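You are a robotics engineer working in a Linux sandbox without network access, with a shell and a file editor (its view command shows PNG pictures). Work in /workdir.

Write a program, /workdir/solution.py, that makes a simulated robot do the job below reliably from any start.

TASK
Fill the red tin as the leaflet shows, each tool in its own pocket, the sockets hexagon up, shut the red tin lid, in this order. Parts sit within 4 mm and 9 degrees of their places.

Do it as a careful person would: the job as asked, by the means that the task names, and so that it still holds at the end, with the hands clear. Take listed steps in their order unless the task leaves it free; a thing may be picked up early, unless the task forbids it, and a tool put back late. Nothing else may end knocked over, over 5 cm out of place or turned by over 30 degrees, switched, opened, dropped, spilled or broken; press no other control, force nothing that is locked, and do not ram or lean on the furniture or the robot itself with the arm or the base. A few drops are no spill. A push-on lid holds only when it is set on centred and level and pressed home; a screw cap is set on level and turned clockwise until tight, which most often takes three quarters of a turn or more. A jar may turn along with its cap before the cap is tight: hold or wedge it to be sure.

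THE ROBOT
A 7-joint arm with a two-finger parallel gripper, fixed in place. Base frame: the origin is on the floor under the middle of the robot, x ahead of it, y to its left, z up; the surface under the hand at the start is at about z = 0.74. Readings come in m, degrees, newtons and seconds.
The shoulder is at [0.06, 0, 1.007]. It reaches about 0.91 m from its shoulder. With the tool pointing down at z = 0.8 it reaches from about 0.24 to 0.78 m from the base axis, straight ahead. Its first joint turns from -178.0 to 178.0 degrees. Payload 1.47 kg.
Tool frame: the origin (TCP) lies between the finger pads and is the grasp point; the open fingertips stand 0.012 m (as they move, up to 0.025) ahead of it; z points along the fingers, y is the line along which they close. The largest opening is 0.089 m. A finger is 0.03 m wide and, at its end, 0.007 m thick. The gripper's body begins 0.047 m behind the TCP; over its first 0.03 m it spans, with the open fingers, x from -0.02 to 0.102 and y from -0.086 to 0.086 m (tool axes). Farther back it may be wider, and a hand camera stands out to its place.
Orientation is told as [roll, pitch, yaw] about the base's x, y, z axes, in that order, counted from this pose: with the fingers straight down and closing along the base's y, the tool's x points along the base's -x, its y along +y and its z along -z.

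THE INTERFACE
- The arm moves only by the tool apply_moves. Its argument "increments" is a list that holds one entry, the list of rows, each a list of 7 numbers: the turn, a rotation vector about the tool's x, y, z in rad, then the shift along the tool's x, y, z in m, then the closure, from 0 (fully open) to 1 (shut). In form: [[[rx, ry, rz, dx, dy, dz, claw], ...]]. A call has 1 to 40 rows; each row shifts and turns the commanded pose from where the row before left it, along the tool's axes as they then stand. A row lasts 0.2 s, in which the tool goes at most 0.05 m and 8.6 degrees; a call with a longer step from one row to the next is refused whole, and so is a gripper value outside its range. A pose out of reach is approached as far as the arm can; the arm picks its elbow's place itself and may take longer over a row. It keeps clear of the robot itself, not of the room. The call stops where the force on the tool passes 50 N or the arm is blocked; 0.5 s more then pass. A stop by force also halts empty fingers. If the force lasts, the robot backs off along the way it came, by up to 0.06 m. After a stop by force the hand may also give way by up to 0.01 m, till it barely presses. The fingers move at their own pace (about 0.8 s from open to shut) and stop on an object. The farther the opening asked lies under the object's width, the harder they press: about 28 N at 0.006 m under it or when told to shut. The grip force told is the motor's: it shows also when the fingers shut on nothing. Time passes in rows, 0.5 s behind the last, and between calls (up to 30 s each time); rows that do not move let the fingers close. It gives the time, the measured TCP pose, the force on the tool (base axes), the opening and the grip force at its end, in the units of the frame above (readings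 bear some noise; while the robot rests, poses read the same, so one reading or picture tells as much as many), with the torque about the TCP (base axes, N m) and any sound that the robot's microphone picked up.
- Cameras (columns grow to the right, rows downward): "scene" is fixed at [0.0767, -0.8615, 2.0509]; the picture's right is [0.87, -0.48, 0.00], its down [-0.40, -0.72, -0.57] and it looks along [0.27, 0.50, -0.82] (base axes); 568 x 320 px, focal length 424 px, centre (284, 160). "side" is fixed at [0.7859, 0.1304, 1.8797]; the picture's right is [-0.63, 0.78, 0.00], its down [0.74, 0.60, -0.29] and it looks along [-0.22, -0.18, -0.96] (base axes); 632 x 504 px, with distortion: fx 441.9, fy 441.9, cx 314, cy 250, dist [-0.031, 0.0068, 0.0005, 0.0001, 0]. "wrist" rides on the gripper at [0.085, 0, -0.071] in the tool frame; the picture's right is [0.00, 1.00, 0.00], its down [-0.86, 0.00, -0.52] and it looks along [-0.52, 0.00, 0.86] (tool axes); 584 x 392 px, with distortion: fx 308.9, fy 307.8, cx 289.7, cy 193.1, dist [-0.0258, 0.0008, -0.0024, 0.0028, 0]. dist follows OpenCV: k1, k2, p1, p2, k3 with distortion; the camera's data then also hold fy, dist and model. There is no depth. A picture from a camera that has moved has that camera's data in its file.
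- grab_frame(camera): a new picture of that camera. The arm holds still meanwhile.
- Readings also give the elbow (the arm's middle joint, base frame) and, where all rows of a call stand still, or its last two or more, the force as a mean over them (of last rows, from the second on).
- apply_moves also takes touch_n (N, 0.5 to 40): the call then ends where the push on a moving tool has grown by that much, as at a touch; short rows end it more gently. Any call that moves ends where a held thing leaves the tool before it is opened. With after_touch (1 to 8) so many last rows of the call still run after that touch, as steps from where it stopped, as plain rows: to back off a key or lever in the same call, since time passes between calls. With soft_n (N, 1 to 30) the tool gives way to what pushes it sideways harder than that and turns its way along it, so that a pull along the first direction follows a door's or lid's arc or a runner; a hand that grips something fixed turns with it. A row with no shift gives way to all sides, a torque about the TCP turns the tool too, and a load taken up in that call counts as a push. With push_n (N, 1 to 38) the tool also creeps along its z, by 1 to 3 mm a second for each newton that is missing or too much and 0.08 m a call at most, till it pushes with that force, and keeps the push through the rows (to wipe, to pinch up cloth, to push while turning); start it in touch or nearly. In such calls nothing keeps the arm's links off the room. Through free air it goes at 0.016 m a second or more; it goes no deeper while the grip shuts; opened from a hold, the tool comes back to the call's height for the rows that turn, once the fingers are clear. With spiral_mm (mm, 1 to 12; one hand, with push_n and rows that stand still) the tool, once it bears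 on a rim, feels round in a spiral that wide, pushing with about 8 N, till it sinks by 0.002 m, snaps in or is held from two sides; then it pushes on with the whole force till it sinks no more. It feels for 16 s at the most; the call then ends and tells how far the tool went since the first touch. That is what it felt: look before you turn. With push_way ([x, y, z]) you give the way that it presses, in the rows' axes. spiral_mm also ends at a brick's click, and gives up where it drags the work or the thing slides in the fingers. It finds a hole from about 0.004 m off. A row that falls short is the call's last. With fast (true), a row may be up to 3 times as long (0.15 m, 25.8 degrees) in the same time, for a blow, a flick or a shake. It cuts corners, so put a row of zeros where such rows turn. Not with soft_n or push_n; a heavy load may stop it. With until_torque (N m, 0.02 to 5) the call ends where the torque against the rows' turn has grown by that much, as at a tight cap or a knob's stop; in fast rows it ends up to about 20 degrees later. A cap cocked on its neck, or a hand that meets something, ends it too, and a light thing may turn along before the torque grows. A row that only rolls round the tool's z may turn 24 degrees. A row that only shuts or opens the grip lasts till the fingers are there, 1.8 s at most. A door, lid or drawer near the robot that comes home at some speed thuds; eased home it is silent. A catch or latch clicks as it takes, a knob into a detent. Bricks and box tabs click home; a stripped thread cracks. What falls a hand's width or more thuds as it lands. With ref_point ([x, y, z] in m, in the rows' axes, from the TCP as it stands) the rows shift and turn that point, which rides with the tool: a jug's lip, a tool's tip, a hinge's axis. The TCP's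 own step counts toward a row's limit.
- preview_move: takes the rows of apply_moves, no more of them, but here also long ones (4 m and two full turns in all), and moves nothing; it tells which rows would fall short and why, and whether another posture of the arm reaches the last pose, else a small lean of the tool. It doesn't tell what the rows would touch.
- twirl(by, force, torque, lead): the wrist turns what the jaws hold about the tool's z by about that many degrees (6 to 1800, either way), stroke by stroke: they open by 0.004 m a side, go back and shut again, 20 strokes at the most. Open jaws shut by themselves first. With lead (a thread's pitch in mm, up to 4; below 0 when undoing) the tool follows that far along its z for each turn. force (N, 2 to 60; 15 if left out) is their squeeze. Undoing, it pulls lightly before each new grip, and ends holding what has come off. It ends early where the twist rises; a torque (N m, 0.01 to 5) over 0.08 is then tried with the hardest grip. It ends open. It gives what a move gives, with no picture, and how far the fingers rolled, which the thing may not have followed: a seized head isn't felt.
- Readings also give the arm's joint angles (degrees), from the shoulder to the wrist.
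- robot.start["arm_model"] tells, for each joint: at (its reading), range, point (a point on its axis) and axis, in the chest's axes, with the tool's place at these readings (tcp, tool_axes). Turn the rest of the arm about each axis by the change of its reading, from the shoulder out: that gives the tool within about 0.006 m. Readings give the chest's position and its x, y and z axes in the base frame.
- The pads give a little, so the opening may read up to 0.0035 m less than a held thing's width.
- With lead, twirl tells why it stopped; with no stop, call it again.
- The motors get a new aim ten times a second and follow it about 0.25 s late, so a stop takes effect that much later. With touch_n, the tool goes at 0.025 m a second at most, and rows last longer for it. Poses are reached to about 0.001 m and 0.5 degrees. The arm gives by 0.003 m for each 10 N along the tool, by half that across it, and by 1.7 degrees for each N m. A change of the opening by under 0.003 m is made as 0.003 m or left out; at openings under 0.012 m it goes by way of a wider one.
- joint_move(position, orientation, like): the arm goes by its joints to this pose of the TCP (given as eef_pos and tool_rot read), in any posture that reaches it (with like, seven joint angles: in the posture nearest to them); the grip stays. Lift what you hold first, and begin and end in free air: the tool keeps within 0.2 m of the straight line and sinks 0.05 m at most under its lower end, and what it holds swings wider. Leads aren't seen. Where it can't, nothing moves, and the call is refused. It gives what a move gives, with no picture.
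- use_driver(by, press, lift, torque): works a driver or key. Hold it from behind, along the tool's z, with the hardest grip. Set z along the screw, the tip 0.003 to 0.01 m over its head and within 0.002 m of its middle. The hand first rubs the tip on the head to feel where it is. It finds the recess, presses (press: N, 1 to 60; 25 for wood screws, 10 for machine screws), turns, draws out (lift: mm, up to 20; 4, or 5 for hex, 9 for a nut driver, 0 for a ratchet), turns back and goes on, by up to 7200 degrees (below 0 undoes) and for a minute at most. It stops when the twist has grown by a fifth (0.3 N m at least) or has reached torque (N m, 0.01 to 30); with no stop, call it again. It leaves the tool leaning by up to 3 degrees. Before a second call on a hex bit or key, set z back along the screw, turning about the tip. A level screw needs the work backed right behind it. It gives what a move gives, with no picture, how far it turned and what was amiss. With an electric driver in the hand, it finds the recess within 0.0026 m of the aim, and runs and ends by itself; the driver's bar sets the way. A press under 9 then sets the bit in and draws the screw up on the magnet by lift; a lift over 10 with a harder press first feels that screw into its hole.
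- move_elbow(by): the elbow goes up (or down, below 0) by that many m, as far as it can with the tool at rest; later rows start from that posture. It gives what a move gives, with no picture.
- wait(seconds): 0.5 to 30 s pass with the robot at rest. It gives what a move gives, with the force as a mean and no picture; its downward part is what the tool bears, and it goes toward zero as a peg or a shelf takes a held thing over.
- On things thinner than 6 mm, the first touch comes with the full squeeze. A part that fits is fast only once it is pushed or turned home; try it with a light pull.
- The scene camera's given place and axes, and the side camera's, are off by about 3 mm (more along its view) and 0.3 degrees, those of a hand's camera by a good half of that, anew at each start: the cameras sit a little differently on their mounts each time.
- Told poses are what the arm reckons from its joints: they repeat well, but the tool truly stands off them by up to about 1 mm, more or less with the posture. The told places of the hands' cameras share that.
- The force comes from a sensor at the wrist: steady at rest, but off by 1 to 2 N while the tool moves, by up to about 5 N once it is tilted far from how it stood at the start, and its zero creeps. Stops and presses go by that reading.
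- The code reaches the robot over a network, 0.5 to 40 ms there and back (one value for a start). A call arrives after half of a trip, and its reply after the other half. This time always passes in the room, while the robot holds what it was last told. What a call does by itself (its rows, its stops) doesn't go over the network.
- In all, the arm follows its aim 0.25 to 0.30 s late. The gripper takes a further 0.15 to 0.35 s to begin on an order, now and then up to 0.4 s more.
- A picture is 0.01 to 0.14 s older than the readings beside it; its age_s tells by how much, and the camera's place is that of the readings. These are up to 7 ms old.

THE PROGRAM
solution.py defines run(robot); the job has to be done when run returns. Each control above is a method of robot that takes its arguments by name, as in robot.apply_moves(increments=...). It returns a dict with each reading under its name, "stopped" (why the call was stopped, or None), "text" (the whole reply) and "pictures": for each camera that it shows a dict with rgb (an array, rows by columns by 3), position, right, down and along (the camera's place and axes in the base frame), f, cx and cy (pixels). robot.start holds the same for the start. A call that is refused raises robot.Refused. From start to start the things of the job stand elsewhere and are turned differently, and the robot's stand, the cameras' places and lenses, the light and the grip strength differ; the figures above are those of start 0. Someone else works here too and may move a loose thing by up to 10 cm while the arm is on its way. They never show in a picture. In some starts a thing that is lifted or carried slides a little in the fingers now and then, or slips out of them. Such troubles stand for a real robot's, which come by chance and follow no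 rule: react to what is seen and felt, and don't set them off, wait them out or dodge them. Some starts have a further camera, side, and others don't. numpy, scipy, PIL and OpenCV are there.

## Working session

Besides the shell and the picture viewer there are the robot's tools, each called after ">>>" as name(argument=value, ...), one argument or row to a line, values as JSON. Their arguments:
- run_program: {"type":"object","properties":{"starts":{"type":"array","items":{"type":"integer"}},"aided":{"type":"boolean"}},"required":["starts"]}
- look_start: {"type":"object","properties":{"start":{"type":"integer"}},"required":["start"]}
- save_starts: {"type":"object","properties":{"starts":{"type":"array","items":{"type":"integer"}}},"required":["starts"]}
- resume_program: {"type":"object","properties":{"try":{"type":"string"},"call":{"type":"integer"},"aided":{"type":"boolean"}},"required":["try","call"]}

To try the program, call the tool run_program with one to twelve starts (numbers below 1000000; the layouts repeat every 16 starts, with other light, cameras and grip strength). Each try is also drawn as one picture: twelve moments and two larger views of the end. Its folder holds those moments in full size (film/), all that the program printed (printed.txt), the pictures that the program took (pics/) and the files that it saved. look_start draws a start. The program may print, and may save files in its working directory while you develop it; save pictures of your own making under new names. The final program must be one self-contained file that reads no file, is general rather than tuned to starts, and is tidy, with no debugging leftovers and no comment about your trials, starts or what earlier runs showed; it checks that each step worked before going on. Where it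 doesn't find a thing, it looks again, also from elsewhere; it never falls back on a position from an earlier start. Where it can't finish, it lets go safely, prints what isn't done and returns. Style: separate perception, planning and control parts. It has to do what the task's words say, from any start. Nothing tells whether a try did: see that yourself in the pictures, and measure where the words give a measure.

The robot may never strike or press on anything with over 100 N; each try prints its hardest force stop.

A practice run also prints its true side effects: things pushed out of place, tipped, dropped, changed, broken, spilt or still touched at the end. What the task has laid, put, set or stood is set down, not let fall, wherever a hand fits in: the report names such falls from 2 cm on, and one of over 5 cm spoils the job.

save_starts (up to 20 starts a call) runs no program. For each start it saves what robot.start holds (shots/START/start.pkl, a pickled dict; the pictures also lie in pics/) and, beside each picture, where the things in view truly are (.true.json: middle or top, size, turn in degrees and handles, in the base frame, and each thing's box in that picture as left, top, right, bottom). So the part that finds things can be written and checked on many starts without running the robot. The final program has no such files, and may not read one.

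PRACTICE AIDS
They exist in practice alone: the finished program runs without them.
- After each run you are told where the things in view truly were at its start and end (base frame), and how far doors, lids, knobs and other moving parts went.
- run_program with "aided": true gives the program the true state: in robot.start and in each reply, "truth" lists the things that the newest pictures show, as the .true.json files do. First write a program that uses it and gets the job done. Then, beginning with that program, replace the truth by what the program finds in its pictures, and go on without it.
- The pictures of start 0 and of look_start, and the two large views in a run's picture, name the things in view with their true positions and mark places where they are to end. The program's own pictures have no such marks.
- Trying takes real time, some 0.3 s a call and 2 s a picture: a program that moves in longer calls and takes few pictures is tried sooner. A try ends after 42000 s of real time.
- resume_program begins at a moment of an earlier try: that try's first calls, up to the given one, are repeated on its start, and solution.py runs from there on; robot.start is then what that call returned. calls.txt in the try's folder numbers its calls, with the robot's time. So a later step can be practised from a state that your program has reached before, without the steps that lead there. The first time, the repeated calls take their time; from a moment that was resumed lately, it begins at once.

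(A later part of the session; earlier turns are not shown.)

View /tmp/o.png

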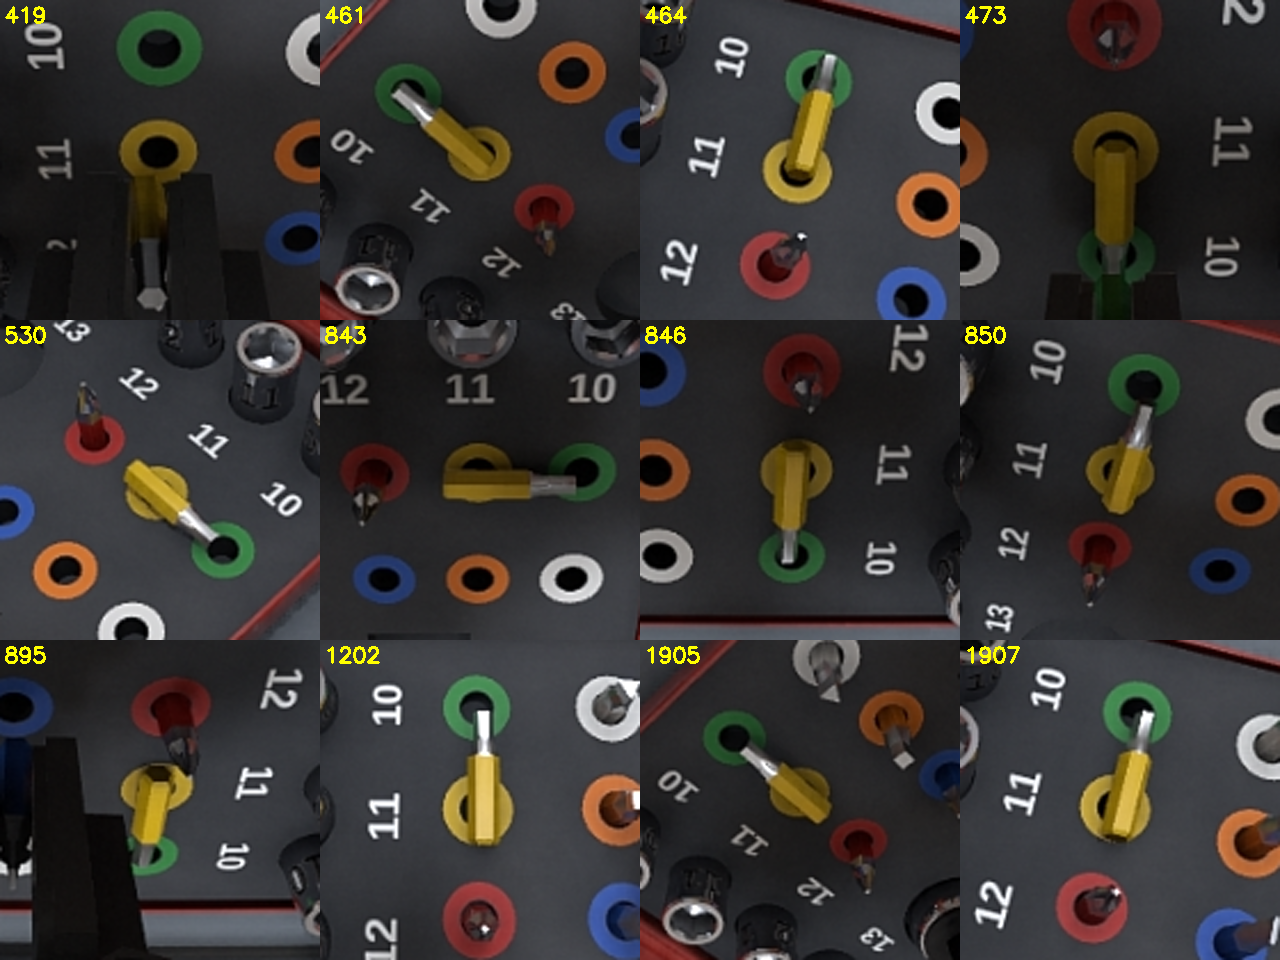

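```bash
cd /workdir && python3 - <<'E'
import cv2,numpy as np,glob,json
d='runs/038_start190/pics/'
fs=sorted(glob.glob(d+'*_wrist.json'),key=lambda s:int(s.split('/')[-1].split('_')[0]))
ns=[int(f.split('/')[-1].split('_')[0]) for f in fs]; print([n for n in ns if 380<n<420])
t=[]
for n in [n for n in ns if 380<n<408][-2:]+[414,419,468,473,895,915]:
    x=cv2.imread(f'{d}{n:03d}_wrist.png')[150:390,200:380]; x=cv2.resize(x,None,fx=2,fy=2,interpolation=cv2.INTER_CUBIC); x=(255*(x/255.)**.7).astype(np.uint8); cv2.putText(x,str(n),(4,22),0,.7,(0,255,255),2); t.append(x)
cv2.imwrite('/tmp/o.png',np.vstack([np.hstack(t[:4]),np.hstack(t[4:])]))
E
sed -i 's/^PIC_LIMIT=.*/PIC_LIMIT=225/' dev/spy.py; dev/build.sh dev/spy.py; cat src/f_details.py | sed -n 1,190p
```

```text
[382, 385, 388, 392, 397, 408, 410, 414, 419]
2214 solution.py
# ======================================================================================
# Perception: which tool it is, and which way up
# ======================================================================================

SHANK_SHADE = np.array([-0.55, 0.15, 0.05])      # the tone of a bit's side less that of its ring
CLEAR_RIM = 0.15                                 # the least contrast of a standing socket's upper edge


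@dataclass(frozen=True)
class Rim:
    """The upper edge of a standing socket."""
    centre: np.ndarray
    axis: np.ndarray
    radius: float
    contrast: float = 0.0

    @staticmethod
    def of(socket):
        axis = socket.pose.x * np.sign(socket.pose.x[2])
        return Rim(socket.pose.p + socket.kind.half_length * axis, axis, socket.kind.radius)

    def socket(self):
        kind = min(SOCKETS, key=lambda kind: abs(kind.radius - 0.2 * MM - self.radius))
        return Part(kind, Pose.along(self.centre - kind.half_length * self.axis, self.axis))


def fit_rim(views, rim, shift, rise=0.0, tilt=0.0, grow=0.0):
    """The circle near the given one that is brightest just inside and darkest just outside."""
    frame = Pose.along(rim.centre, rim.axis)
    ring = circle(48)[:, :2] @ frame.R[:, 1:].T

    def tilted(changes):
        return Rotation.from_rotvec(changes[:, 3:5] @ frame.R[:, 1:].T).as_matrix()

    def rate(changes):
        spokes, total, seen = ring @ tilted(changes).transpose(0, 2, 1), 0, 1e-3
        for view in views:
            band = max(0.9 * np.linalg.norm(view.camera.p - rim.centre) / view.focal[0], 0.4 * MM)
            inner, outer = (view.at(view.grey, rim.centre + changes[:, None, :3] + spokes * (rim.radius + changes[:, None, 5:] + side))
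                            for side in (-band, band))
            clear = view.at(view.free, rim.centre + rim.radius * ring) > 0.5
            step = (inner - outer) / (inner + outer + 60)
            total, seen = total + (step / np.sqrt(np.abs(step) + 0.05)) @ clear, seen + clear.sum()
        return total / seen

    best = climb(rate, np.array([shift, shift, rise, np.radians(tilt), np.radians(tilt), grow]), rounds=14)[None]
    return Rim(rim.centre + best[0, :3], tilted(best)[0] @ rim.axis, rim.radius + best[0, 5], rate(best)[0])


def find_rim(views, socket):
    """The rim of a socket that stands about there, upright unless it clearly leans or is raised."""
    rough = Rim.of(socket)
    upright = max((fit_rim(views, replace(rough, radius=rough.radius + more), 1.2 * MM, grow=0.8 * MM)
                   for more in (-1.5 * MM, 0, 1.5 * MM)), key=lambda rim: rim.contrast)
    leaning = max((fit_rim(views, replace(upright, centre=upright.centre + UP * rise), 1.2 * MM, 2 * MM, 10, 0.6 * MM)
                   for rise in (-4 * MM, 0, 4 * MM)), key=lambda rim: rim.contrast)
    for _ in range(2):
        leaning = fit_rim(views, leaning, 1 * MM, 1.5 * MM, 8, 0.5 * MM)
    if leaning.contrast < 1.25 * upright.contrast or angle_between(leaning.axis, UP) > 32:
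        return upright
    return leaning if angle_between(leaning.axis, UP) > 6 else replace(leaning, axis=UP)


def ring_size(view, rim):
    """The diameter of the bright ring on a socket's top, and the weight that this reading deserves.

    The ring is hard to measure where it mirrors the dark hand.
    """
    step = 0.1 * MM
    spokes = circle(48)[:, :2] @ Pose.along(rim.centre, rim.axis).R[:, 1:].T
    spokes = spokes[view.at(view.free, rim.centre + rim.radius * spokes) > 0.5]
    if len(spokes) < 16:
        return 2 * rim.radius - 2 * MM, (3 * MM) ** -2
    radii = rim.radius - 0.9 * MM + np.arange(-40, 41) * step
    grey = view.at(view.grey, rim.centre + spokes[:, None] * radii[:, None])
    blur = 1.2 * np.linalg.norm(view.camera.p - rim.centre) / view.focal[0] / step
    ridge = -ndimage.gaussian_filter1d(grey, blur, axis=1, order=2) * blur ** 2
    peak = 27 + ridge.mean(axis=0)[27:54].argmax()
    clarity = np.percentile(ridge[:, peak] / (grey[:, peak] + 30), 25)
    return 2 * radii[peak], (0.15 * MM + 0.9 * MM * max(1 - clarity / 0.075, 0) ** 1.5) ** -2


def fit_lying(evidences, bench, socket):
    """A socket on its side that fits the evidence about as well as this standing one, or None."""
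    middle = socket.pose.p + UP * (socket.kind.radius - socket.kind.half_length)
    best = max((fit_part(evidences, bench, Part(socket.kind, Pose.along(middle, axis)), 2.5 * MM) for axis in circle(12)[:6]),
               key=lambda match: match.score)
    return best.part if best.quality > Match.of(evidences, socket).quality - 0.1 else None


def near_side(view, part, radius, along, around):
    """Points on the side of a part that faces the camera; rows go round it, columns along it."""
    facing = unit(part.pose.local(view.camera.p) * (0, 1, 1))
    spokes = np.outer(np.cos(np.radians(around)), facing) + np.outer(np.sin(np.radians(around)), np.cross(facing, (1, 0, 0)))
    return part.pose.point(radius * spokes[:, None] + np.outer(along, (1, 0, 0)))


def hexagon_ahead(views, socket):
    """Above zero if the socket's axis points to its hexagon: its number is printed on that half."""
    along, votes = np.arange(-13, 13.1, 0.25) * MM, []
    half = (along > 1.4 * MM) & (along < 7.6 * MM)
    for view in views:
        points = near_side(view, socket, socket.kind.radius - 0.3 * MM, along, np.linspace(-55, 55, 31))
        if view.at(view.free, points).min() > 0.5 and 15 < angle_between(socket.pose.x, view.camera.p - socket.pose.p) < 165:
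            detail = np.abs(ndimage.gaussian_filter1d(np.log(view.at(view.grey, points) + 25), 2.5, axis=1, order=1))
            votes.append(np.log((detail[:, half].mean() + 1e-3) / (detail[:, half[::-1]].mean() + 1e-3)))
    return np.mean(votes) if votes else 0.0


def shank_tint(views, bit):
    """The tone of a bit's painted shank."""
    tones = [view.at(view.tone, near_side(view, bit, 3.2 * MM, np.linspace(-2.5, 2.5, 5) * MM, np.linspace(-30, 30, 5)))
             for view in views]
    return np.median(np.reshape(tones, (-1, 3)), axis=0)


def tint_gap(a, b):
    return np.linalg.norm((a - b) / (0.8, 0.25, 0.1))


@dataclass(eq=False)
class Sighting:
    """A loose tool as last seen. A socket's size and a bit's colour are known only from a close look."""
    part: Part
    studied: bool = False
    out_of_reach: bool = False
    failed_grips: list = field(default_factory=list)
    rings: list = field(default_factory=list)       # readings of a socket's ring, with their weights
    tint: np.ndarray = None

    @property
    def given_up(self):
        return self.out_of_reach or len(self.failed_grips) >= 4

    def misfit(self, kind, bench):
        """How unlike a kind of its family it is."""
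        if kind.family == "bit":
            return tint_gap(self.tint, bench.tints[kind.colour] + SHANK_SHADE) ** 2
        if kind.family == "socket":
            sizes, weights = np.transpose(self.rings + [(self.part.kind.ring, (2.5 * MM) ** -2)])
            return np.sum(np.log1p((sizes - kind.ring) ** 2 * weights / 4))
        return float(self.part.kind is not kind)


def identify(sightings, kinds, bench):
    """The sighting for each kind, so that the whole family fits best."""
    misfits = np.array([[sighting.misfit(kind, bench) + 3 * sighting.given_up for sighting in sightings] for kind in kinds])
    return {kinds[row]: sightings[column] for row, column in zip(*linear_sum_assignment(misfits))}


def study(views, bench, place, missing, others):
    """The tool that close views show at about this place, or None."""
    found = find_parts(views, bench, bench.tin.local(place)[:2, None] + (-0.016, 0.016), missing, others)
    if not found:
        return None
    evidences = [Evidence(view, bench, others) for view in views]
    part = min(found, key=lambda match: np.linalg.norm((match.part.pose.p - place)[:2])).part
    part = fit_part(evidences, bench, part, 1.5 * MM).part
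    if part.kind.family == "bit":
        return Sighting(part, studied=True, tint=shank_tint(views, part))
    if part.kind.family != "socket":
        return Sighting(part, studied=True)
    if part.standing:
        rim = find_rim(views, part)
        if rim.contrast > CLEAR_RIM and hexagon_ahead(views, rim.socket()) < -0.2:
            return Sighting(rim.socket().reversed(), studied=True)
        laid = None if rim.contrast > CLEAR_RIM else fit_lying(evidences, bench, part)
        if laid is None:
            return Sighting(rim.socket(), studied=True, rings=[ring_size(view, rim) for view in views])
        part = laid
    return Sighting(part if hexagon_ahead(views, part) > 0 else part.reversed(), studied=True)


def confirm(view, bench, sighting, others):
    """Whether a last look before the grip still shows a tool in its place; a socket is measured once more."""
    part = sighting.part
    if part.kind.family == "socket" and not part.fallen:
        rim = fit_rim([view], Rim.of(part), 0.7 * MM, grow=0.3 * MM)
        shift = rim.centre - Rim.of(part).centre
        if rim.contrast > CLEAR_RIM and np.linalg.norm(shift) < 2.5 * MM:
            sighting.part = Part(part.kind, part.pose.moved(shift))
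            sighting.rings.append(ring_size(view, rim))
            return True
    match = Match.of([Evidence(view, bench, others)], part)
    return match.quality > 0.4 or match.views < 0.1


def in_its_seat(views, bench, kind, others):
    """Whether close views show this kind of tool where it belongs."""
    seated = Part(kind, bench.tin @ kind.seat)
```

View /tmp/o.png

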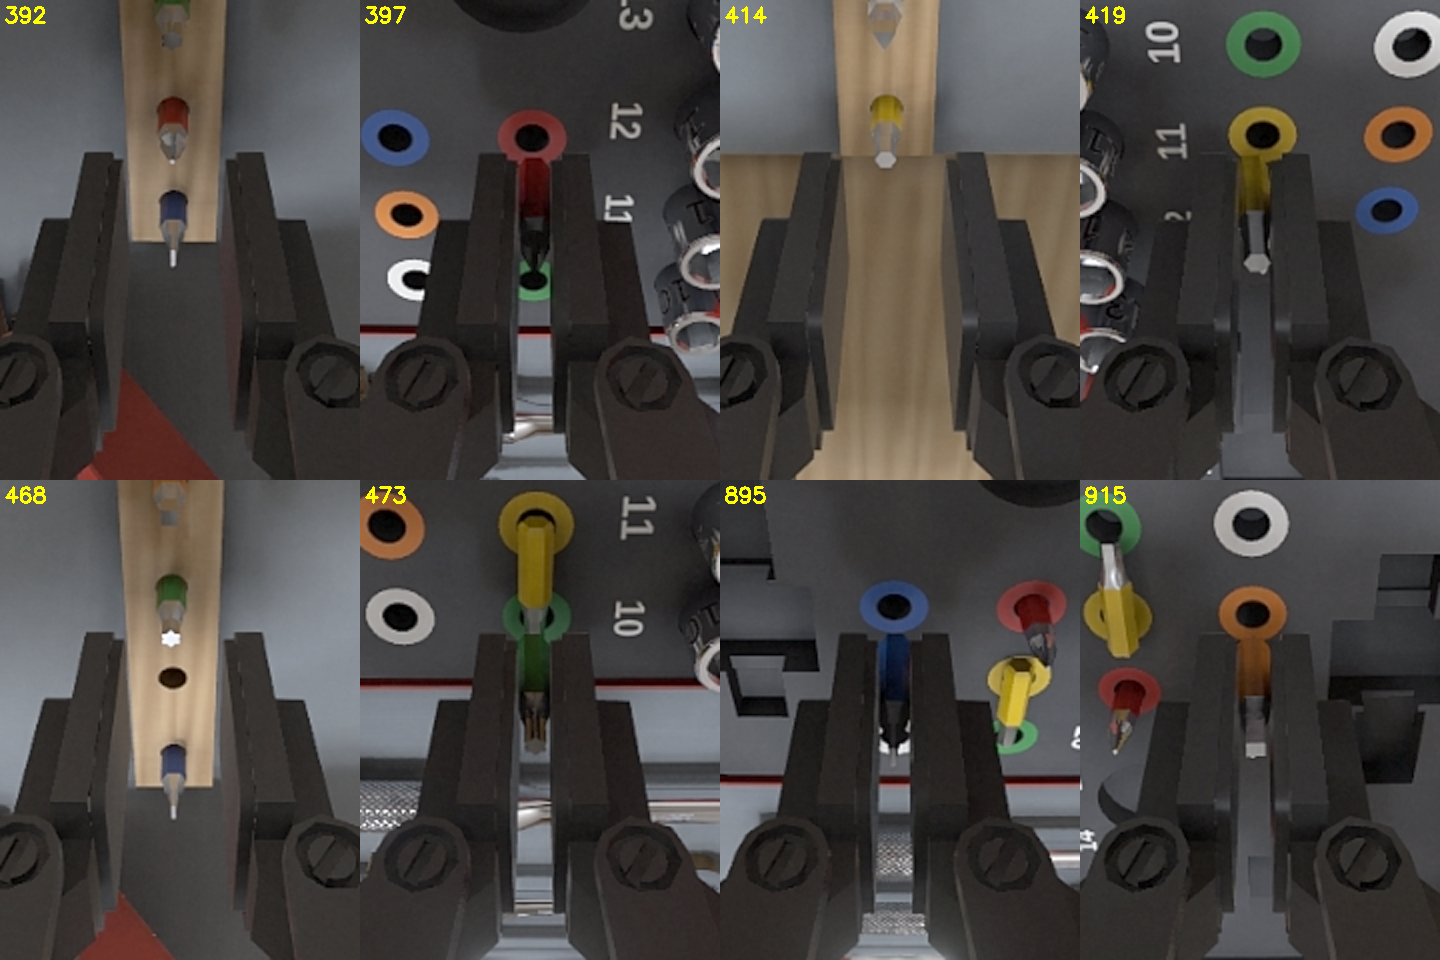

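>>> run_program(
  starts=[190],
  aided=true,
)

```text
start 190: the program ran to its end; ended at 1588 s after 803 calls; force stops 0; side effects: none; picture: runs/039_start190/film.png
truly, at the start (base frame, m): twenty-two millimetre chrome socket middle [0.65, 0.076, 0.767], turned 156.0 degrees; nineteen millimetre chrome socket middle [0.423, -0.025, 0.755], turned 73.0 degrees; seventeen millimetre chrome socket middle [0.459, 0.05, 0.767], turned 26.0 degrees; fifteen millimetre chrome socket middle [0.745, 0.045, 0.767], turned -85.0 degrees; fourteen millimetre chrome socket middle [0.49, 0.22, 0.755], turned -165.0 degrees; thirteen millimetre chrome socket middle [0.417, -0.071, 0.755], turned -41.0 degrees; twelve millimetre chrome socket middle [0.745, 0.114, 0.767], turned -98.0 degrees; eleven millimetre chrome socket middle [0.596, 0.037, 0.767], turned -58.0 degrees; ten millimetre chrome socket middle [0.441, 0.214, 0.755], turned 124.0 degrees; red cross bit middle [0.692, 0.033, 0.769], turned -90.0 degrees; yellow hex bit middle [0.692, 0.153, 0.769], turned -90.0 degrees; green star bit middle [0.692, 0.063, 0.769], turned -90.0 degrees; blue flat bit middle [0.692, 0.003, 0.769], turned -90.0 degrees; orange square bit middle [0.692, 0.093, 0.769], turned -90.0 degrees; white triangle bit middle [0.692, 0.123, 0.769], turned -90.0 degrees; large knurled ratchet middle [0.581, -0.382, 0.771], turned 0.0 degrees
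truly, at the end (base frame, m): twenty-two millimetre chrome socket middle [0.614, -0.062, 0.772], turned -173.0 degrees; nineteen millimetre chrome socket middle [0.614, -0.1, 0.772], turned 76.0 degrees; fifteen millimetre chrome socket middle [0.614, -0.167, 0.772], turned -84.0 degrees; fourteen millimetre chrome socket middle [0.613, -0.198, 0.772], turned -136.0 degrees; thirteen millimetre chrome socket middle [0.613, -0.226, 0.772], turned -41.0 degrees; twelve millimetre chrome socket middle [0.613, -0.255, 0.772], turned -98.0 degrees; eleven millimetre chrome socket middle [0.613, -0.281, 0.772], turned -117.0 degrees; ten millimetre chrome socket middle [0.613, -0.308, 0.772], turned 114.0 degrees; red cross bit middle [0.571, -0.26, 0.774], turned 13.0 degrees; yellow hex bit middle [0.571, -0.284, 0.774], turned -90.0 degrees; green star bit middle [0.571, -0.307, 0.774], turned -90.0 degrees; blue flat bit middle [0.539, -0.26, 0.774], turned -90.0 degrees; orange square bit middle [0.539, -0.283, 0.774], turned -90.0 degrees; white triangle bit middle [0.539, -0.307, 0.774], turned -123.0 degrees; large knurled ratchet middle [0.57, -0.139, 0.775], turned -90.0 degrees; small knurled ratchet middle [0.569, -0.434, 0.772], turned 0.0 degrees
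truly, parts that move: red tin lid turns from 0 (shut) to 130 (open) degrees: 130 at the start, 130 to 130 on the way, 130 at the end
```

```bash
cd /workdir && grep -n -E "SETBACK|NOTSEATED|NOPLAN|DRAG|REFUTED|CUT|calibrate|feel_foam" runs/039_start190/log.txt | cut -c1-220; awk '/SEAT red bit/{p=1} p' runs/039_start190/log.txt | grep -E "^##|touch_n" | cut -c1-200 | head -90
```

```text
14:## calibrate mount [0.5 0.4 2.2 1.1 2.4 2.4] tin [ 554.7 -181.8  771.2] misfit 0.07 
21:## feel_foam 0.7696306184391236 
22:## calibrate mount [ 0.5 -0.5  3.7  0.3  2.6  2.9] tin [ 554.7 -181.8  769.7] misfit 0.11 
329:## SETBACK 11mmsocke the arm fell short of its way (stopped in row 7: the held thing left the tool; the commanded pose is now the measured one) call 275 pic 83 ['travel', 'go', 'insert', 'carry_out']
588:## SETBACK redbit the arm fell short of its way (stopped in row 18: the held thing left the tool; the commanded pose is now the measured one) call 500 pic 145 ['travel', 'go', 'insert', 'carry_out']
596:## in_its_seat NOTSEATED checkseat red bit [ 16. -78.   5.] ax [0.0, 0.0, 1.0] | true red bit e [-16.5  -2.8   2.7] yaw -124.0 tilt 90 
951:## CUT OFF
## plan_step SEAT red bit pick [-90.   0.   0.] place [-90.   0.   0.] w 6.8 o 18.8 goal [ 16. -78.   5.] 
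## confirm red bit [136.1 214.9  -0.3] ax [0.0, 0.0, 1.0] | true red bit e [-0.6 -0.3  0.4] yaw -90.0 tilt 0  
497 apply 8 {'touch_n': 3.0} t 988.1 [0.6914, 0.0324, 0.7931] [-0.2, -0.2, -90.1] F [-0.1, -0.3, 0.1] w 0.0193 0.0 [-1, 43, 6, 84, -5, 53, -84]  
## SETBACK redbit the arm fell short of its way (stopped in row 18: the held thing left the tool; the commanded pose is now the measured one) call 500 pic 145 ['travel', 'go', 'insert', 'carry_out']
## in_its_seat NOTSEATED checkseat red bit [ 16. -78.   5.] ax [0.0, 0.0, 1.0] | true red bit e [-16.5  -2.8   2.7] yaw -124.0 tilt 90 
## survey 10 loose, 10 missing, rough: large rat[  26 -199]; long exte[  13 -294]; small rat[  15 -252]; short ext[ -70 -360]; red bit[136 245]; red bit[136 305]; red bit[136 275]; red bit[136 335]; r
## study 4 views red bit [ 30.4 -74.4   2.9] ax [0.81, -0.56, 0.18] | true red bit e [-2.1  0.8  0.6] yaw -124.0 tilt 90  (4s)
## study 3 views red bit [136.2 184.7  -0.3] ax [0.0, 0.0, 1.0] | true blue bit e [-0.5 -0.5  0.4] yaw -90.0 tilt 0  
## study 3 views red bit [136.2 244.8  -0.3] ax [0.0, 0.0, 1.0] | true green bit e [-0.4 -0.4  0.4] yaw -90.0 tilt 0  
## study 3 views red bit [136.3 274.6  -0.3] ax [0.0, 0.0, 1.0] | true orange bit e [-0.2 -0.5  0.4] yaw -90.0 tilt 0  
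## study 3 views red bit [136.3 304.8  -0.3] ax [0.0, 0.0, 1.0] | true white bit e [-0.1 -0.4  0.4] yaw -90.0 tilt 0  
## study 3 views red bit [136.  334.9  -0.3] ax [0.0, 0.0, 1.0] | true yellow bit e [-0.4 -0.3  0.4] yaw -90.0 tilt 0  
## plan_step VIA red bit pick [145.  -4.  -0.] place [-90. -14.   0.] w 6.8 o 18.8 goal [ 30.  220.  -13.8] 
## confirm red bit [ 30.4 -74.4   2.9] ax [0.81, -0.56, 0.18] | true red bit e [-2.1  0.8  0.6] yaw -124.0 tilt 90  
589 apply 9 {'touch_n': 3.0} t 1184.4 [0.5739, -0.2502, 0.7967] [0.1, -3.8, 145.0] F [-0.2, -0.1, 0.5] w 0.0193 0.1 [-7, 36, -22, 98, 17, 53, -2]  
590 apply 4 {'touch_n': 3.0} t 1185.7 [0.5739, -0.2498, 0.7959] [0.1, -3.7, 145.0] F [-0.3, -0.1, 0.8] w 0.0193 0.1 [-7, 36, -22, 98, 17, 53, -2] stopped in row 4: the force on the tool changed by as 
595 apply 7 {'touch_n': 3.0} t 1197.1 [0.5847, 0.0302, 0.7808] [-0.2, -14.1, -90.0] F [0.2, -0.2, -0.5] w 0.0065 22.6 [8, 28, -1, 113, -20, 43, -67] stopped in row 7: the force on the tool changed by 
## lower short -0.5 
## study 4 views red bit [ 27.7 220.9 -14.2] ax [-0.04, 1.0, -0.0] | true red bit e [ 0.  -1.   0.5] yaw 3.0 tilt 90  (5s)
## plan_step VIA red bit pick [93. 60.  0.] place [ 90. -30.   0.] w 6.8 o 18.8 goal [-10.  260.   -2.3] 
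## confirm red bit [ 27.7 220.9 -14.2] ax [-0.04, 1.0, -0.0] | true red bit e [ 0.  -1.   0.5] yaw 3.0 tilt 90  
612 apply 8 {'touch_n': 3.0} t 1234.9 [0.5825, 0.0542, 0.7793] [0.1, 60.1, 92.5] F [0.0, -0.5, -1.7] w 0.0187 0.1 [54, 53, -35, 97, -29, 67, 131]  
613 apply 4 {'touch_n': 3.0} t 1236.0 [0.5825, 0.0548, 0.7785] [0.1, 60.1, 92.5] F [-0.1, -0.4, -1.2] w 0.0187 0.0 [54, 53, -35, 96, -29, 67, 131] stopped in row 3: the force on the tool changed by as
618 apply 7 {'touch_n': 3.0} t 1247.1 [0.5458, 0.055, 0.7828] [-0.2, -30.0, 90.2] F [-0.7, -0.3, 1.4] w 0.0072 22.8 [10, 24, -15, 120, 50, 50, 48] stopped in row 7: the force on the tool changed by as
## lower short -0.5 
## study 3 views red bit [-10.  259.5  -2.3] ax [0.0, 0.0, 1.0] | true red bit e [-0.6 -0.3  0.4] yaw 29.0 tilt 0  
## plan_step SEAT red bit pick [105.   0.   0.] place [105.   0.   0.] w 6.8 o 18.8 goal [ 16. -78.   5.] 
## confirm red bit [-10.  259.5  -2.3] ax [0.0, 0.0, 1.0] | true red bit e [-0.6 -0.3  0.4] yaw 29.0 tilt 0  
638 apply 9 {'touch_n': 3.0} t 1301.3 [0.5449, 0.078, 0.7895] [0.1, 0.2, 105.3] F [-0.1, -0.2, 0.3] w 0.0187 0.1 [2, 20, 7, 124, -4, 37, 87]  
## relocate_tin [ 0.1 -0.4 -0.1] 
644 apply 8 {'touch_n': 3.0} t 1310.6 [0.5716, -0.2593, 0.8076] [0.1, 0.1, 105.0] F [-0.3, -0.1, 0.9] w 0.0065 22.9 [-23, 31, -5, 102, 3, 47, 46] stopped in row 5: the force on the tool changed by as 
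## lower short 9.9 
646 apply 8 {'touch_n': 3.0} t 1313.9 [0.5701, -0.259, 0.7975] [-0.2, -0.3, 104.5] F [0.1, 0.3, 0.9] w 0.0065 22.5 [-23, 32, -5, 103, 4, 46, 46] stopped in row 8: the force on the tool changed by as m
## lower short -0.2 
## in_its_seat checkseat red bit [ 16. -78.   5.] ax [0.0, 0.0, 1.0] | true red bit e [-0.5  0.2  0.7] yaw 13.0 tilt 0 
## plan_step SEAT yellow bit pick [90.  0.  0.] place [90.  0.  0.] w 6.8 o 18.8 goal [  16. -102.    5.] 
## confirm red bit [136.  334.9  -0.3] ax [0.0, 0.0, 1.0] | true yellow bit e [-0.4 -0.3  0.4] yaw -90.0 tilt 0  
660 apply 9 {'touch_n': 3.0} t 1337.7 [0.6923, 0.152, 0.7941] [-0.1, 0.1, 89.8] F [0.0, -0.2, 0.4] w 0.0184 0.0 [16, 46, -4, 78, 3, 55, 102]  
## relocate_tin [ 0.1 -0.5  0.4] 
666 apply 8 {'touch_n': 3.0} t 1348.6 [0.5715, -0.2847, 0.7993] [-0.1, 0.1, 89.6] F [-0.1, -0.2, 0.9] w 0.0072 23.0 [-19, 34, -11, 99, 8, 47, 56] stopped in row 8: the force on the tool changed by as 
## lower short -0.9 
## in_its_seat checkseat yellow bit [  16. -102.    5.] ax [0.0, 0.0, 1.0] | true yellow bit e [-0.6  0.2  0.7] yaw -90.0 tilt 0 
## plan_step SEAT green bit pick [-90.   0.   0.] place [-90.   0.   0.] w 6.8 o 18.8 goal [  16. -126.    5.] 
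## confirm red bit [136.2 244.8  -0.3] ax [0.0, 0.0, 1.0] | true green bit e [-0.4 -0.4  0.4] yaw -90.0 tilt 0  
680 apply 8 {'touch_n': 3.0} t 1375.8 [0.6918, 0.0623, 0.7938] [0.1, -0.1, -90.3] F [-0.1, -0.1, 0.3] w 0.0187 0.0 [-9, 45, 20, 83, -18, 55, -74]  
## relocate_tin [ 0.2 -0.3 -0.1] 
686 apply 8 {'touch_n': 3.0} t 1386.8 [0.571, -0.3085, 0.799] [0.0, -0.1, -90.3] F [0.0, -0.1, 0.7] w 0.0072 23.2 [-43, 36, 15, 96, -12, 49, -114] stopped in row 8: the force on the tool changed by as
## lower short -0.1 
## in_its_seat checkseat green bit [  16. -126.    5.] ax [0.0, 0.0, 1.0] | true green bit e [-0.6  0.2  0.7] yaw -90.0 tilt 0 
## plan_step SEAT blue bit pick [-90.   0.   0.] place [-90.   0.   0.] w 6.8 o 18.8 goal [-16. -78.   5.] 
## confirm red bit [136.2 184.7  -0.3] ax [0.0, 0.0, 1.0] | true blue bit e [-0.5 -0.5  0.4] yaw -90.0 tilt 0  
700 apply 8 {'touch_n': 3.0} t 1410.8 [0.6916, 0.0028, 0.7939] [-0.1, 0.2, -90.1] F [0.0, -0.1, 0.2] w 0.0184 0.0 [-10, 44, 13, 84, -11, 54, -83]  
## relocate_tin [-0.1 -0.2  0.2] 
706 apply 8 {'touch_n': 3.0} t 1422.3 [0.5384, -0.2601, 0.7988] [0.0, -0.1, -90.2] F [0.2, -0.3, 0.7] w 0.0072 22.3 [-33, 27, 5, 110, -3, 43, -116] stopped in row 8: the force on the tool changed by a
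## lower short -0.6 
## in_its_seat checkseat blue bit [-16. -78.   5.] ax [0.0, 0.0, 1.0] | true blue bit e [-0.5  0.2  0.7] yaw -90.0 tilt 0 
## plan_step SEAT orange bit pick [90.  0.  0.] place [90.  0.  0.] w 6.8 o 18.8 goal [ -16. -102.    5.] 
## confirm red bit [136.3 274.6  -0.3] ax [0.0, 0.0, 1.0] | true orange bit e [-0.2 -0.5  0.4] yaw -90.0 tilt 0  
719 apply 9 {'touch_n': 3.0} t 1446.7 [0.6923, 0.0925, 0.7932] [0.2, -0.4, 89.6] F [0.0, -0.2, 0.5] w 0.0187 0.1 [17, 45, -12, 82, 11, 54, 93]  
## relocate_tin [-0.  -0.4  0.2] 
725 apply 8 {'touch_n': 3.0} t 1457.1 [0.5385, -0.2845, 0.7982] [-0.1, -0.3, 89.5] F [0.1, -0.3, 0.9] w 0.0072 23.5 [-13, 31, -20, 107, 15, 45, 50] stopped in row 8: the force on the tool changed by a
## lower short -0.5 
## in_its_seat checkseat orange bit [ -16. -102.    5.] ax [0.0, 0.0, 1.0] | true orange bit e [-0.6  0.2  0.7] yaw -90.0 tilt 0 
## plan_step SEAT white bit pick [90.  0.  0.] place [90.  0.  0.] w 6.8 o 18.8 goal [ -16. -126.    5.] 
## confirm red bit [136.3 304.8  -0.3] ax [0.0, 0.0, 1.0] | true white bit e [-0.1 -0.4  0.4] yaw -90.0 tilt 0  
739 apply 8 {'touch_n': 3.0} t 1479.2 [0.6911, 0.123, 0.7945] [0.3, 0.1, 90.1] F [0.3, 0.0, 0.3] w 0.0193 0.1 [7, 45, 6, 80, -5, 55, 104]  
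## relocate_tin [-0.  -0.6 -0. ] 
745 apply 8 {'touch_n': 3.0} t 1489.1 [0.5395, -0.3083, 0.8083] [0.3, 0.1, 89.6] F [0.2, -0.2, 0.5] w 0.0072 22.9 [-30, 30, -3, 103, 2, 47, 56] stopped in row 4: the force on the tool changed by as mu
## lower short 8.7 
747 apply 8 {'touch_n': 3.0} t 1492.5 [0.5383, -0.3076, 0.7987] [-0.4, -0.1, 90.1] F [-0.1, -0.1, 0.8] w 0.0065 22.3 [-30, 31, -3, 104, 2, 45, 55] stopped in row 8: the force on the tool changed by as
## lower short -0.9 
## in_its_seat checkseat white bit [ -16. -126.    5.] ax [0.0, 0.0, 1.0] | true white bit e [-0.6 -0.8  0.7] yaw -123.0 tilt 0 
## study 4 views large ratchet [  25.7 -199.7   -4.7] ax [1.0, -0.01, -0.0] | true large ratchet e [-1.2  0.4 -6. ] yaw 0.0 tilt 0  
## plan_step SEAT large ratchet pick [180.  -0.   0.] place [90. -0.  0.] w 15.0 o 27.0 goal [14.1 43.4 -1. ] 
## confirm large ratchet [  25.7 -199.7   -4.7] ax [1.0, -0.01, -0.0] | true large ratchet e [-1.2  0.4 -6. ] yaw 0.0 tilt 0  
768 apply 9 {'touch_n': 3.0} t 1528.2 [0.5592, -0.3813, 0.7845] [-0.1, -0.4, 179.2] F [0.0, -0.1, 0.4] w 0.0272 0.0 [-48, 44, 14, 86, -13, 52, -29]  
## relocate_tin [ 0.   0.3 -0.8] 
774 apply 8 {'touch_n': 3.0} t 1539.0 [0.5697, -0.1168, 0.7953] [0.2, -0.1, 89.7] F [0.1, -0.1, -2.3] w 0.0148 22.8 [-22, 24, 10, 116, -6, 41, 82] stopped in row 5: the force on the tool changed by as
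## lower short 7.0 
776 apply 7 {'touch_n': 3.0} t 1541.8 [0.5702, -0.1176, 0.7919] [0.2, -0.1, 89.6] F [0.0, -0.3, -2.0] w 0.0148 23.0 [-22, 25, 9, 116, -6, 40, 82] stopped in row 5: the force on the tool changed by as 
## lower short 3.6 
777 apply 2 {'touch_n': 12} t 1542.8 [0.5701, -0.1178, 0.7917] [-0.4, 0.1, 89.9] F [-1.9, -0.5, 4.4] w 0.0148 22.8 [-22, 24, 9, 116, -6, 39, 81]  
779 apply 4 {'touch_n': 3.0} t 1545.0 [0.5701, -0.1174, 0.7914] [-0.1, 0.5, 89.9] F [-0.8, -0.4, -0.8] w 0.0148 23.1 [-22, 25, 9, 116, -7, 40, 82] stopped in row 3: the force on the tool changed by as
## lower short 3.1 
781 apply 8 {'touch_n': 3.0} t 1548.0 [0.5682, -0.1176, 0.7917] [0.1, -0.4, 90.0] F [-0.2, -0.4, -2.1] w 0.0148 22.8 [-22, 24, 9, 116, -6, 40, 81] stopped in row 7: the force on the tool changed by as
## lower short 3.4 
782 apply 2 {'touch_n': 12} t 1549.0 [0.5689, -0.1172, 0.7893] [-0.1, 0.3, 89.6] F [0.5, -1.0, -0.1] w 0.0148 23.6 [-21, 25, 9, 116, -6, 39, 82]  
784 apply 4 {'touch_n': 3.0} t 1551.4 [0.5688, -0.117, 0.7904] [-0.1, 0.2, 89.7] F [-0.2, -1.8, -2.6] w 0.0148 22.9 [-21, 24, 9, 116, -6, 39, 82] stopped in row 3: the force on the tool changed by as 
## lower short 2.1 
786 apply 7 {'touch_n': 3.0} t 1554.5 [0.569, -0.1175, 0.7893] [0.0, 0.3, 89.7] F [0.2, -0.1, -1.8] w 0.0148 22.9 [-21, 25, 8, 116, -6, 39, 82] stopped in row 7: the force on the tool changed by as mu
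```

```bash
cd /workdir && cat src/p_planning.py | sed -n 180,470p
```

```text
            if len(taken) <= 10 and all(np.linalg.norm(spot - other) > 0.05 for other in taken):
                taken.append(spot)
                yield from (Pose.along(spot + UP * (part.kind.half_length if axis[2] > 0.8 else part.kind.radius), axis) for axis in axes)


@dataclass(frozen=True, eq=False)
class Hold:
    """The tool's pose in a part's frame, and the opening with which it holds the part."""
    tool: Pose
    width: float

    @staticmethod
    def askew(width, slant, along, beyond):
        """`slant` is 0 for fingers that come along the axis from its upper end, and +-90 from the side.

        The middle of the fingertips lies at `along` on the axis and `beyond` past it.
        """
        sin, cos = np.sin(np.radians(slant)), np.cos(np.radians(slant))
        axes = np.column_stack([(sin, 0, cos), (0, 1, 0), (-cos, 0, sin)])
        return Hold(Pose(np.array([along, 0, np.sign(slant) * beyond]) - fingertip_reach(width) * axes[:, 2], axes), width)


def corner_drop(slant):
    """How far a pad's corner leads its middle when the pad is that much askew."""
    return PAD_HALF * abs(np.sin(np.radians(slant)))


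def end_holds(kind, buried, slants=(0, 6, 12, 18), beyonds=(0,)):
    """From above on a standing part, the pads' corners keeping clear of that much of its foot."""
    foot, top = kind.body[0, :2]
    places = [(slant, foot + buried + above + corner_drop(slant), beyond)
              for beyond in beyonds for slant in slants for above in (3 * MM, 5 * MM, 9 * MM)]
    return [Hold.askew(kind.grip_width, side * slant, along, beyond) for slant, along, beyond in places
            if top - along > 0.17 * (top - foot) for side in ((-1, 1) if slant else (1,))]


def side_holds(kind, places):
    """From above on a lying part, at these places along it and at several depths."""
    depths = (kind.radius - 1.5 * MM,) if kind.upright else (5 * MM, 3.5 * MM, 2.4 * MM)
    holds = []
    for along, depth, lean, side in product(places, depths, (0, -6, 6, -12, 12, -22, 22), (-1, 1)):
        width = 2 * max(radius for start, end, radius in kind.body if start < along + PAD_HALF and end > along - PAD_HALF)
        if depth - corner_drop(lean) > (0 if kind.upright else 1.5 * MM):
            holds.append(Hold.askew(width, side * (90 + lean), along, depth - corner_drop(lean)))
    return holds


def leaning_holds(kind):
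    """On a lying socket or bit from either end, the pads' lower corners reaching down to the floor."""
    return [Hold.askew(kind.grip_width, side * (90 - end * lean), kind.body[0, :2].mean() + end * (6 * MM - corner_drop(90 - lean)),
                       kind.radius - 1.2 * MM - corner_drop(lean)) for lean in (14, 28, 42) for end in (1, -1) for side in (-1, 1)]


def lengthwise_holds(kind):
    """From above on a short lying part, with a finger at each of its ends; a socket's broad ends allow shallow ones."""
    width, axes = 2 * kind.half_length, attitude(90)
    depths = [kind.radius - 1.5 * MM, 3.5 * MM] + ([0, -2.5 * MM, 3.2 * MM - kind.radius] if kind.family == "socket" else [])
    return [Hold(Pose(np.array([0, aside, fingertip_reach(width) - depth]), axes @ turn(UP, yaw)), width) for depth in depths
            for aside in np.array([0, -6, 6, -10, 10, -12.5, 12.5]) * MM for yaw in (0, 180) if width + PICK_ROOM < FULL_OPENING]


def corner_holds(kind):
    """Askew, so that the pads clear the floor both when the part lies and when it stands."""
    slants = (-30, 30, -60, 60, -38, 38, -52, 52) if kind.family == "socket" else (-30, 30)
    return [Hold.askew(kind.grip_width, slant, 2 * MM - kind.half_length + corner_drop(slant),
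                       kind.radius - 1.2 * MM - corner_drop(90 - slant)) for slant in slants]


@dataclass(frozen=True)
class Transfer:
    """Where the tool takes a part, where it leaves it, and where the part then is."""
    part: Part
    width: float
    opening: float
    pick: Pose
    place: Pose
    goal: Pose
    to_seat: bool


def tool_options(scene, kind, pose, hold, room_wanted, steepest, twist=0):
    """The workable tool poses for one hold, spun about the part's axis, each with its cost.

    With a twist, the pads stand that much askew to the part and square it up as they close.
    """
    if abs(pose.x[2]) > 0.8:
        spins = np.arange(0, 360, 15) + angles_of(scene.tin.R @ FINGERS_DOWN)[0]
    else:
        spins = np.add.outer([0, 180], [0] if kind.head else [0, -5, 5, -10, 10, -17, 17, -25, 25]).ravel()
    pivot = np.array([hold.tool.point((0, 0, fingertip_reach(hold.width) - 7 * MM))[0], 0, 0])
    tools = [pose @ Pose(pivot, turn((1, 0, 0), spin) @ turn(UP, askew)) @ hold.tool.moved(-pivot)
             for spin in spins for askew in {twist, -twist}]
    options = []
    for tool, joints, reached in zip(tools, *posture(tools)[::2]):
        lean = angle_between(tool.z, -UP)
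        if not reached or lean > steepest or scene.room([tool], hold.width) <= 0:
            continue
        way = [tool] + [tool.moved(share * APPROACH * back) for back in (-tool.z, UP) for share in (0.5, 1)]
        room = scene.room(way, hold.width + room_wanted) if posture(way + [tool.moved(UP * 0.05)])[2].all() else -1
        if room > 0:
            strain = (max(abs(joints[6]) - 110, 0) + max(abs(joints[4]) - 70, 0) + max(30 - joints[5], 0)) / 10
            options.append((tool, lean / 3 + max(12 - room / MM, 0) + strain))
    return options


def find_transfer(scene, start, failed_grips, room, twist, part, holds, goals, steepest):
    """The best way to bring a part to the first goal that one of the holds can serve; with no goals, to its seat.

    A long tool may be left a few millimetres above its seat where the foam has no room for the fingers.
    """
    kind, to_seat = part.kind, goals is None
    if to_seat and not scene.open:
        return None
    drops = (0, 3 * MM, 5 * MM, 7 * MM) if to_seat and not kind.upright else (0,)
    picks = {hold: tool_options(scene, kind, part.pose, hold, room, steepest, twist) for hold in holds}
    picks = {hold: options for hold, options in picks.items() if options}

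    @cache
    def approachable(pick, width):
        return scene.route(start, pick.moved(-pick.z * APPROACH), [width + room]) is not None

    def candidates(hold, goal):
        for drop in drops:
            places = tool_options(scene, kind, goal.moved(UP * drop), hold, RELEASE_ROOM, steepest)
            for pick, pick_cost in picks[hold]:
                tried = sum(abs(pick.y @ grip.y) > 0.85 and pick.z @ grip.z > 0.98 for grip in failed_grips)
                pick_angles = yaw_within_limits(pick)
                for place, place_cost in places:
                    yaw, _, roll = np.abs(pick_angles - angles_at(place))
                    cost = holds.index(hold) / 8 + drop / MM + pick_cost + place_cost + roll / 3 + 15 * tried
                    yield (cost + yaw / (3 if kind.family == "bit" else 60),
                           Transfer(part, hold.width, hold.width + room, pick, place, goal.moved(UP * drop), to_seat))
            if places:
                return

    angles_at = cache(yaw_within_limits)
    for goal in () if not picks else [scene.tin @ kind.seat] if to_seat else goals:
        ranked = sorted((candidate for hold in picks for candidate in candidates(hold, goal)), key=lambda pair: pair[0])
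        for transfer in islice((transfer for _, transfer in ranked if approachable(transfer.pick, transfer.width)), 12):
            held = gripped(kind, transfer.pick.inverse() @ part.pose)
            if scene.route(transfer.pick.moved(UP * LIFT), transfer.place.moved(UP * ABOVE), [transfer.width], held):
                return transfer
    return None


def plan_step(scene, start, part, failed_grips=()):
    """The next transfer for a part: into its seat if that can be done, else to a bare place where it is better off."""
    kind = part.kind
    standing = list(scene.bare_places(part, [UP]))
    lying = list(scene.bare_places(part, [scene.tin.y, -scene.tin.y]))
    loose = end_holds(kind, kind.sink if kind.family == "bit" else 7 * MM, (0, 10, 20, 30, 40), (0, -7 * MM))

    def can_be_stood(pose):
        return find_transfer(scene, start, (), PICK_ROOM, 0, Part(kind, pose), corner_holds(kind), standing, 65) is not None

    if not kind.upright:
        anywhere = [along for along in kind.grip_at + np.array([0, -10, 10, -20, 20, 30, 40]) * MM
                    if along < (kind.head[0] - kind.head[1] - PAD_HALF if kind.head else kind.half_length)]
        ways = [(part, side_holds(kind, [kind.grip_at]), None, 35), (part, side_holds(kind, anywhere), lying, 45),
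                (part, lengthwise_holds(kind), lying, 45)]
    elif not part.fallen:
        ways = [(part, end_holds(kind, kind.sink), None, 40), (part, loose, standing, 45)]
    elif part.pose.x[2] > -0.6:
        lying = list(islice(filter(can_be_stood, lying), 6))
        ways = [(part, corner_holds(kind), standing, 65), (part, side_holds(kind, np.array([0, -8, 8, -14, 14, -20]) * MM), lying, 45),
                (part, leaning_holds(kind), lying, 50), (part, lengthwise_holds(kind), lying, 45)]
        if part.pose.x[2] > 0.6:
            ways.append((part, loose, standing, 45))
    else:
        lying = list(islice((pose for pose in lying if can_be_stood(Pose.along(pose.p, -pose.x))), 6))
        ways = [(part.reversed(), corner_holds(kind), lying, 65), (part.reversed(), loose, standing, 45)]
    transfers = (find_transfer(scene, start, failed_grips, room, twist, *way)
                 for room, twist in PICK_STYLES if kind.upright or not twist for way in ways)
    return next(filter(None, transfers), None)


def open_pulls(scene, part):
    """Shifts that slide a lying part to where it can be gripped; first those along its axis, since it rolls across it."""
    kind, axis = part.kind, unit(part.pose.x * (1, 1, 0))
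    ball = np.array([[*part.pose.p + UP * MM, kind.radius - 1.5 * MM]])
    holds = side_holds(kind, [kind.grip_at])[:2] + lengthwise_holds(kind)[::3]

    def room_after(pull):
        return scene.gap(scene.things + scene.tall, [Pose(pull, np.eye(3))], ball)

    for askew, length in product((0, 25, 50, 80), (0.015, 0.025, 0.05, 0.1)):
        ways = [length * turn(UP, angle) @ axis for angle in {askew, -askew, 180 + askew, 180 - askew}]
        for pull in sorted(ways, key=room_after, reverse=True):
            slide = [Pose(share * pull, np.eye(3)) for share in np.linspace(0.2, 1, 17)]
            end = scene.tin.local(part.pose.p + pull)
            if not in_groove(scene.tin, part.pose.p):
                end[2] = floor_level(end, TROUGH_W * in_trough(end)) + kind.radius
            rest = Pose.along(scene.tin.point(end), axis)
            if (scene.gap(scene.things + scene.floors + scene.tall, slide, ball) > 0
                    and any(tool_options(scene, kind, rest, hold, PICK_ROOM, 45) for hold in holds)):
                yield pull


def fingertip_poses(spot, leans, yaws):
    """Poses of the closed fingers with their end face, or its lowest edge, on a spot."""
    for (pitch, roll), yaw in product(leans, yaws):
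        axes = attitude(yaw, pitch, roll)
        lowest = -np.sign(np.round(axes[2], 3)) * (PAD_HALF, FINGER_END, 0) + (0, 0, fingertip_reach(0))
        for aside in product((0,) if pitch else (0, -11 * MM, 11 * MM), (0,) if roll else (0, -4 * MM, 4 * MM)):
            yield Pose(spot - axes @ (lowest + (*aside, 0)), axes)


def plan_drag(scene, start, part):
    """Where the closed fingertips press on a lying part that cannot be gripped, and the pull that frees it; or None.

    From a groove of the foam, an edge of the fingertips draws it into the trough.
    """
    tin, (first, last, radius) = scene.tin, max(part.kind.body, key=lambda piece: piece[1] - piece[0])
    top = tin.local(part.pose.point(((first + last) / 2, 0, 0)) + UP * radius)
    if top[2] < floor_level(top) + 1.5 * MM and not in_trough(top):
        way = TROUGH[2:].mean() - top[1]
        pulls, top = [tin.y * way], (top[0], top[1] + np.sign(way) * 9 * MM, 1 * MM)
        leans, yaws = product([0], (35, -35, 25, -25, 15, -15)), (90, 270)
    else:
        pulls = open_pulls(scene, part)
        leans, yaws = sorted(product((0, 20, -20, 35, 55), (0, 20, -20, 45, -45)), key=np.linalg.norm), range(0, 360, 15)
    tools = list(fingertip_poses(tin.point(top), leans, angles_of(tin.R @ FINGERS_DOWN)[0] + np.array(yaws)))
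    tools = [tool for tool, reached in zip(tools, posture(tools)[2]) if reached and scene.room([tool], 0) > 0]
    for pull in pulls if tools else ():
        for clearance, tool in product((2 * MM, 0), tools):
            way = [tool.moved(share * pull + back) for share in np.linspace(0, 1, 9)
                   for back in (0, UP * HOVER - tool.z * APPROACH / 2, UP * HOVER - tool.z * APPROACH)]
            if scene.room(way, 0) > clearance and posture(way)[2].all() and scene.route(start, way[2], [0]):
                return tool, pull
    return None


def gripped(kind, pose):
    """A part, given in the tool's frame, once the closing fingers have squared it up between them."""
    axis = pose.x * ((0, 1, 0) if abs(pose.x[1]) > 0.8 else (1, 0, 1))
    return Part(kind, Pose.along(pose.p * (1, 0, 1), axis))


def refuges(scene, tool, part, opening):
    """Tool poses, turned as now, that would set the held part on bare ground."""
    for goal in scene.bare_places(part, [UP if part.standing else part.pose.x]):
        place = tool.moved(goal.p - part.pose.p)
        if scene.route(tool, place.moved(UP * ABOVE), [opening], Part(part.kind, tool.inverse() @ part.pose)):
            yield place


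def search_offsets(kind, seat):
    """Where to try for a pocket, one after the other: a spiral for round pockets, mostly along for long ones."""
    if kind.upright:
        return [0.5 * MM * np.sqrt(count) * turn(UP, 137.5 * count)[:, 0] for count in range(22)]
    steps = [*product((0, 0.8, -0.8), (0, 0.8, -0.8)), *product((1.6, -1.6, 2.5, -2.5, 3.5, -3.5), [0])]
    return [(along * seat.x + across * seat.y) * MM for along, across in steps]


def sight_lines(ahead, bearings, slope=0.65):
    """Directions to look from, in order of preference: at these bearings from a level direction, then steeper ones."""
    sides = [turn(UP, bearing) @ ahead for bearing in bearings]
    return [unit(UP + lean * side) for lean in (slope, slope / 2) for side in sides] + [UP]


def lid_swing(tin, start, end):
    """Tool poses that swing the lid by its tab, with one clear of it at either end, or None.

    The tab is held in that corner of the pads which points along the lid half way through the swing.
    """
    middle = (start + end) / 2
    pad_x, best_pitch = (-10.5 * MM, 129 - middle) if middle > 70 else (12 * MM, 43 - middle)
    steps = [(start, 0.03)] + [(angle, 0) for angle in np.linspace(start, end, int(abs(start - end) / 2.5) + 2)] + [(end, 0.03)]
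    for more in (0, -6, 6, -12, 12):
        axes = tin.R @ attitude(180, best_pitch + more)
        tools = [Pose(lid_frame(tin, angle).point(TAB - (out, 0, 0)) - axes @ (pad_x, 0, 21 * MM), axes) for angle, out in steps]
        if posture(tools)[2].all():
            return tools
    return None
```

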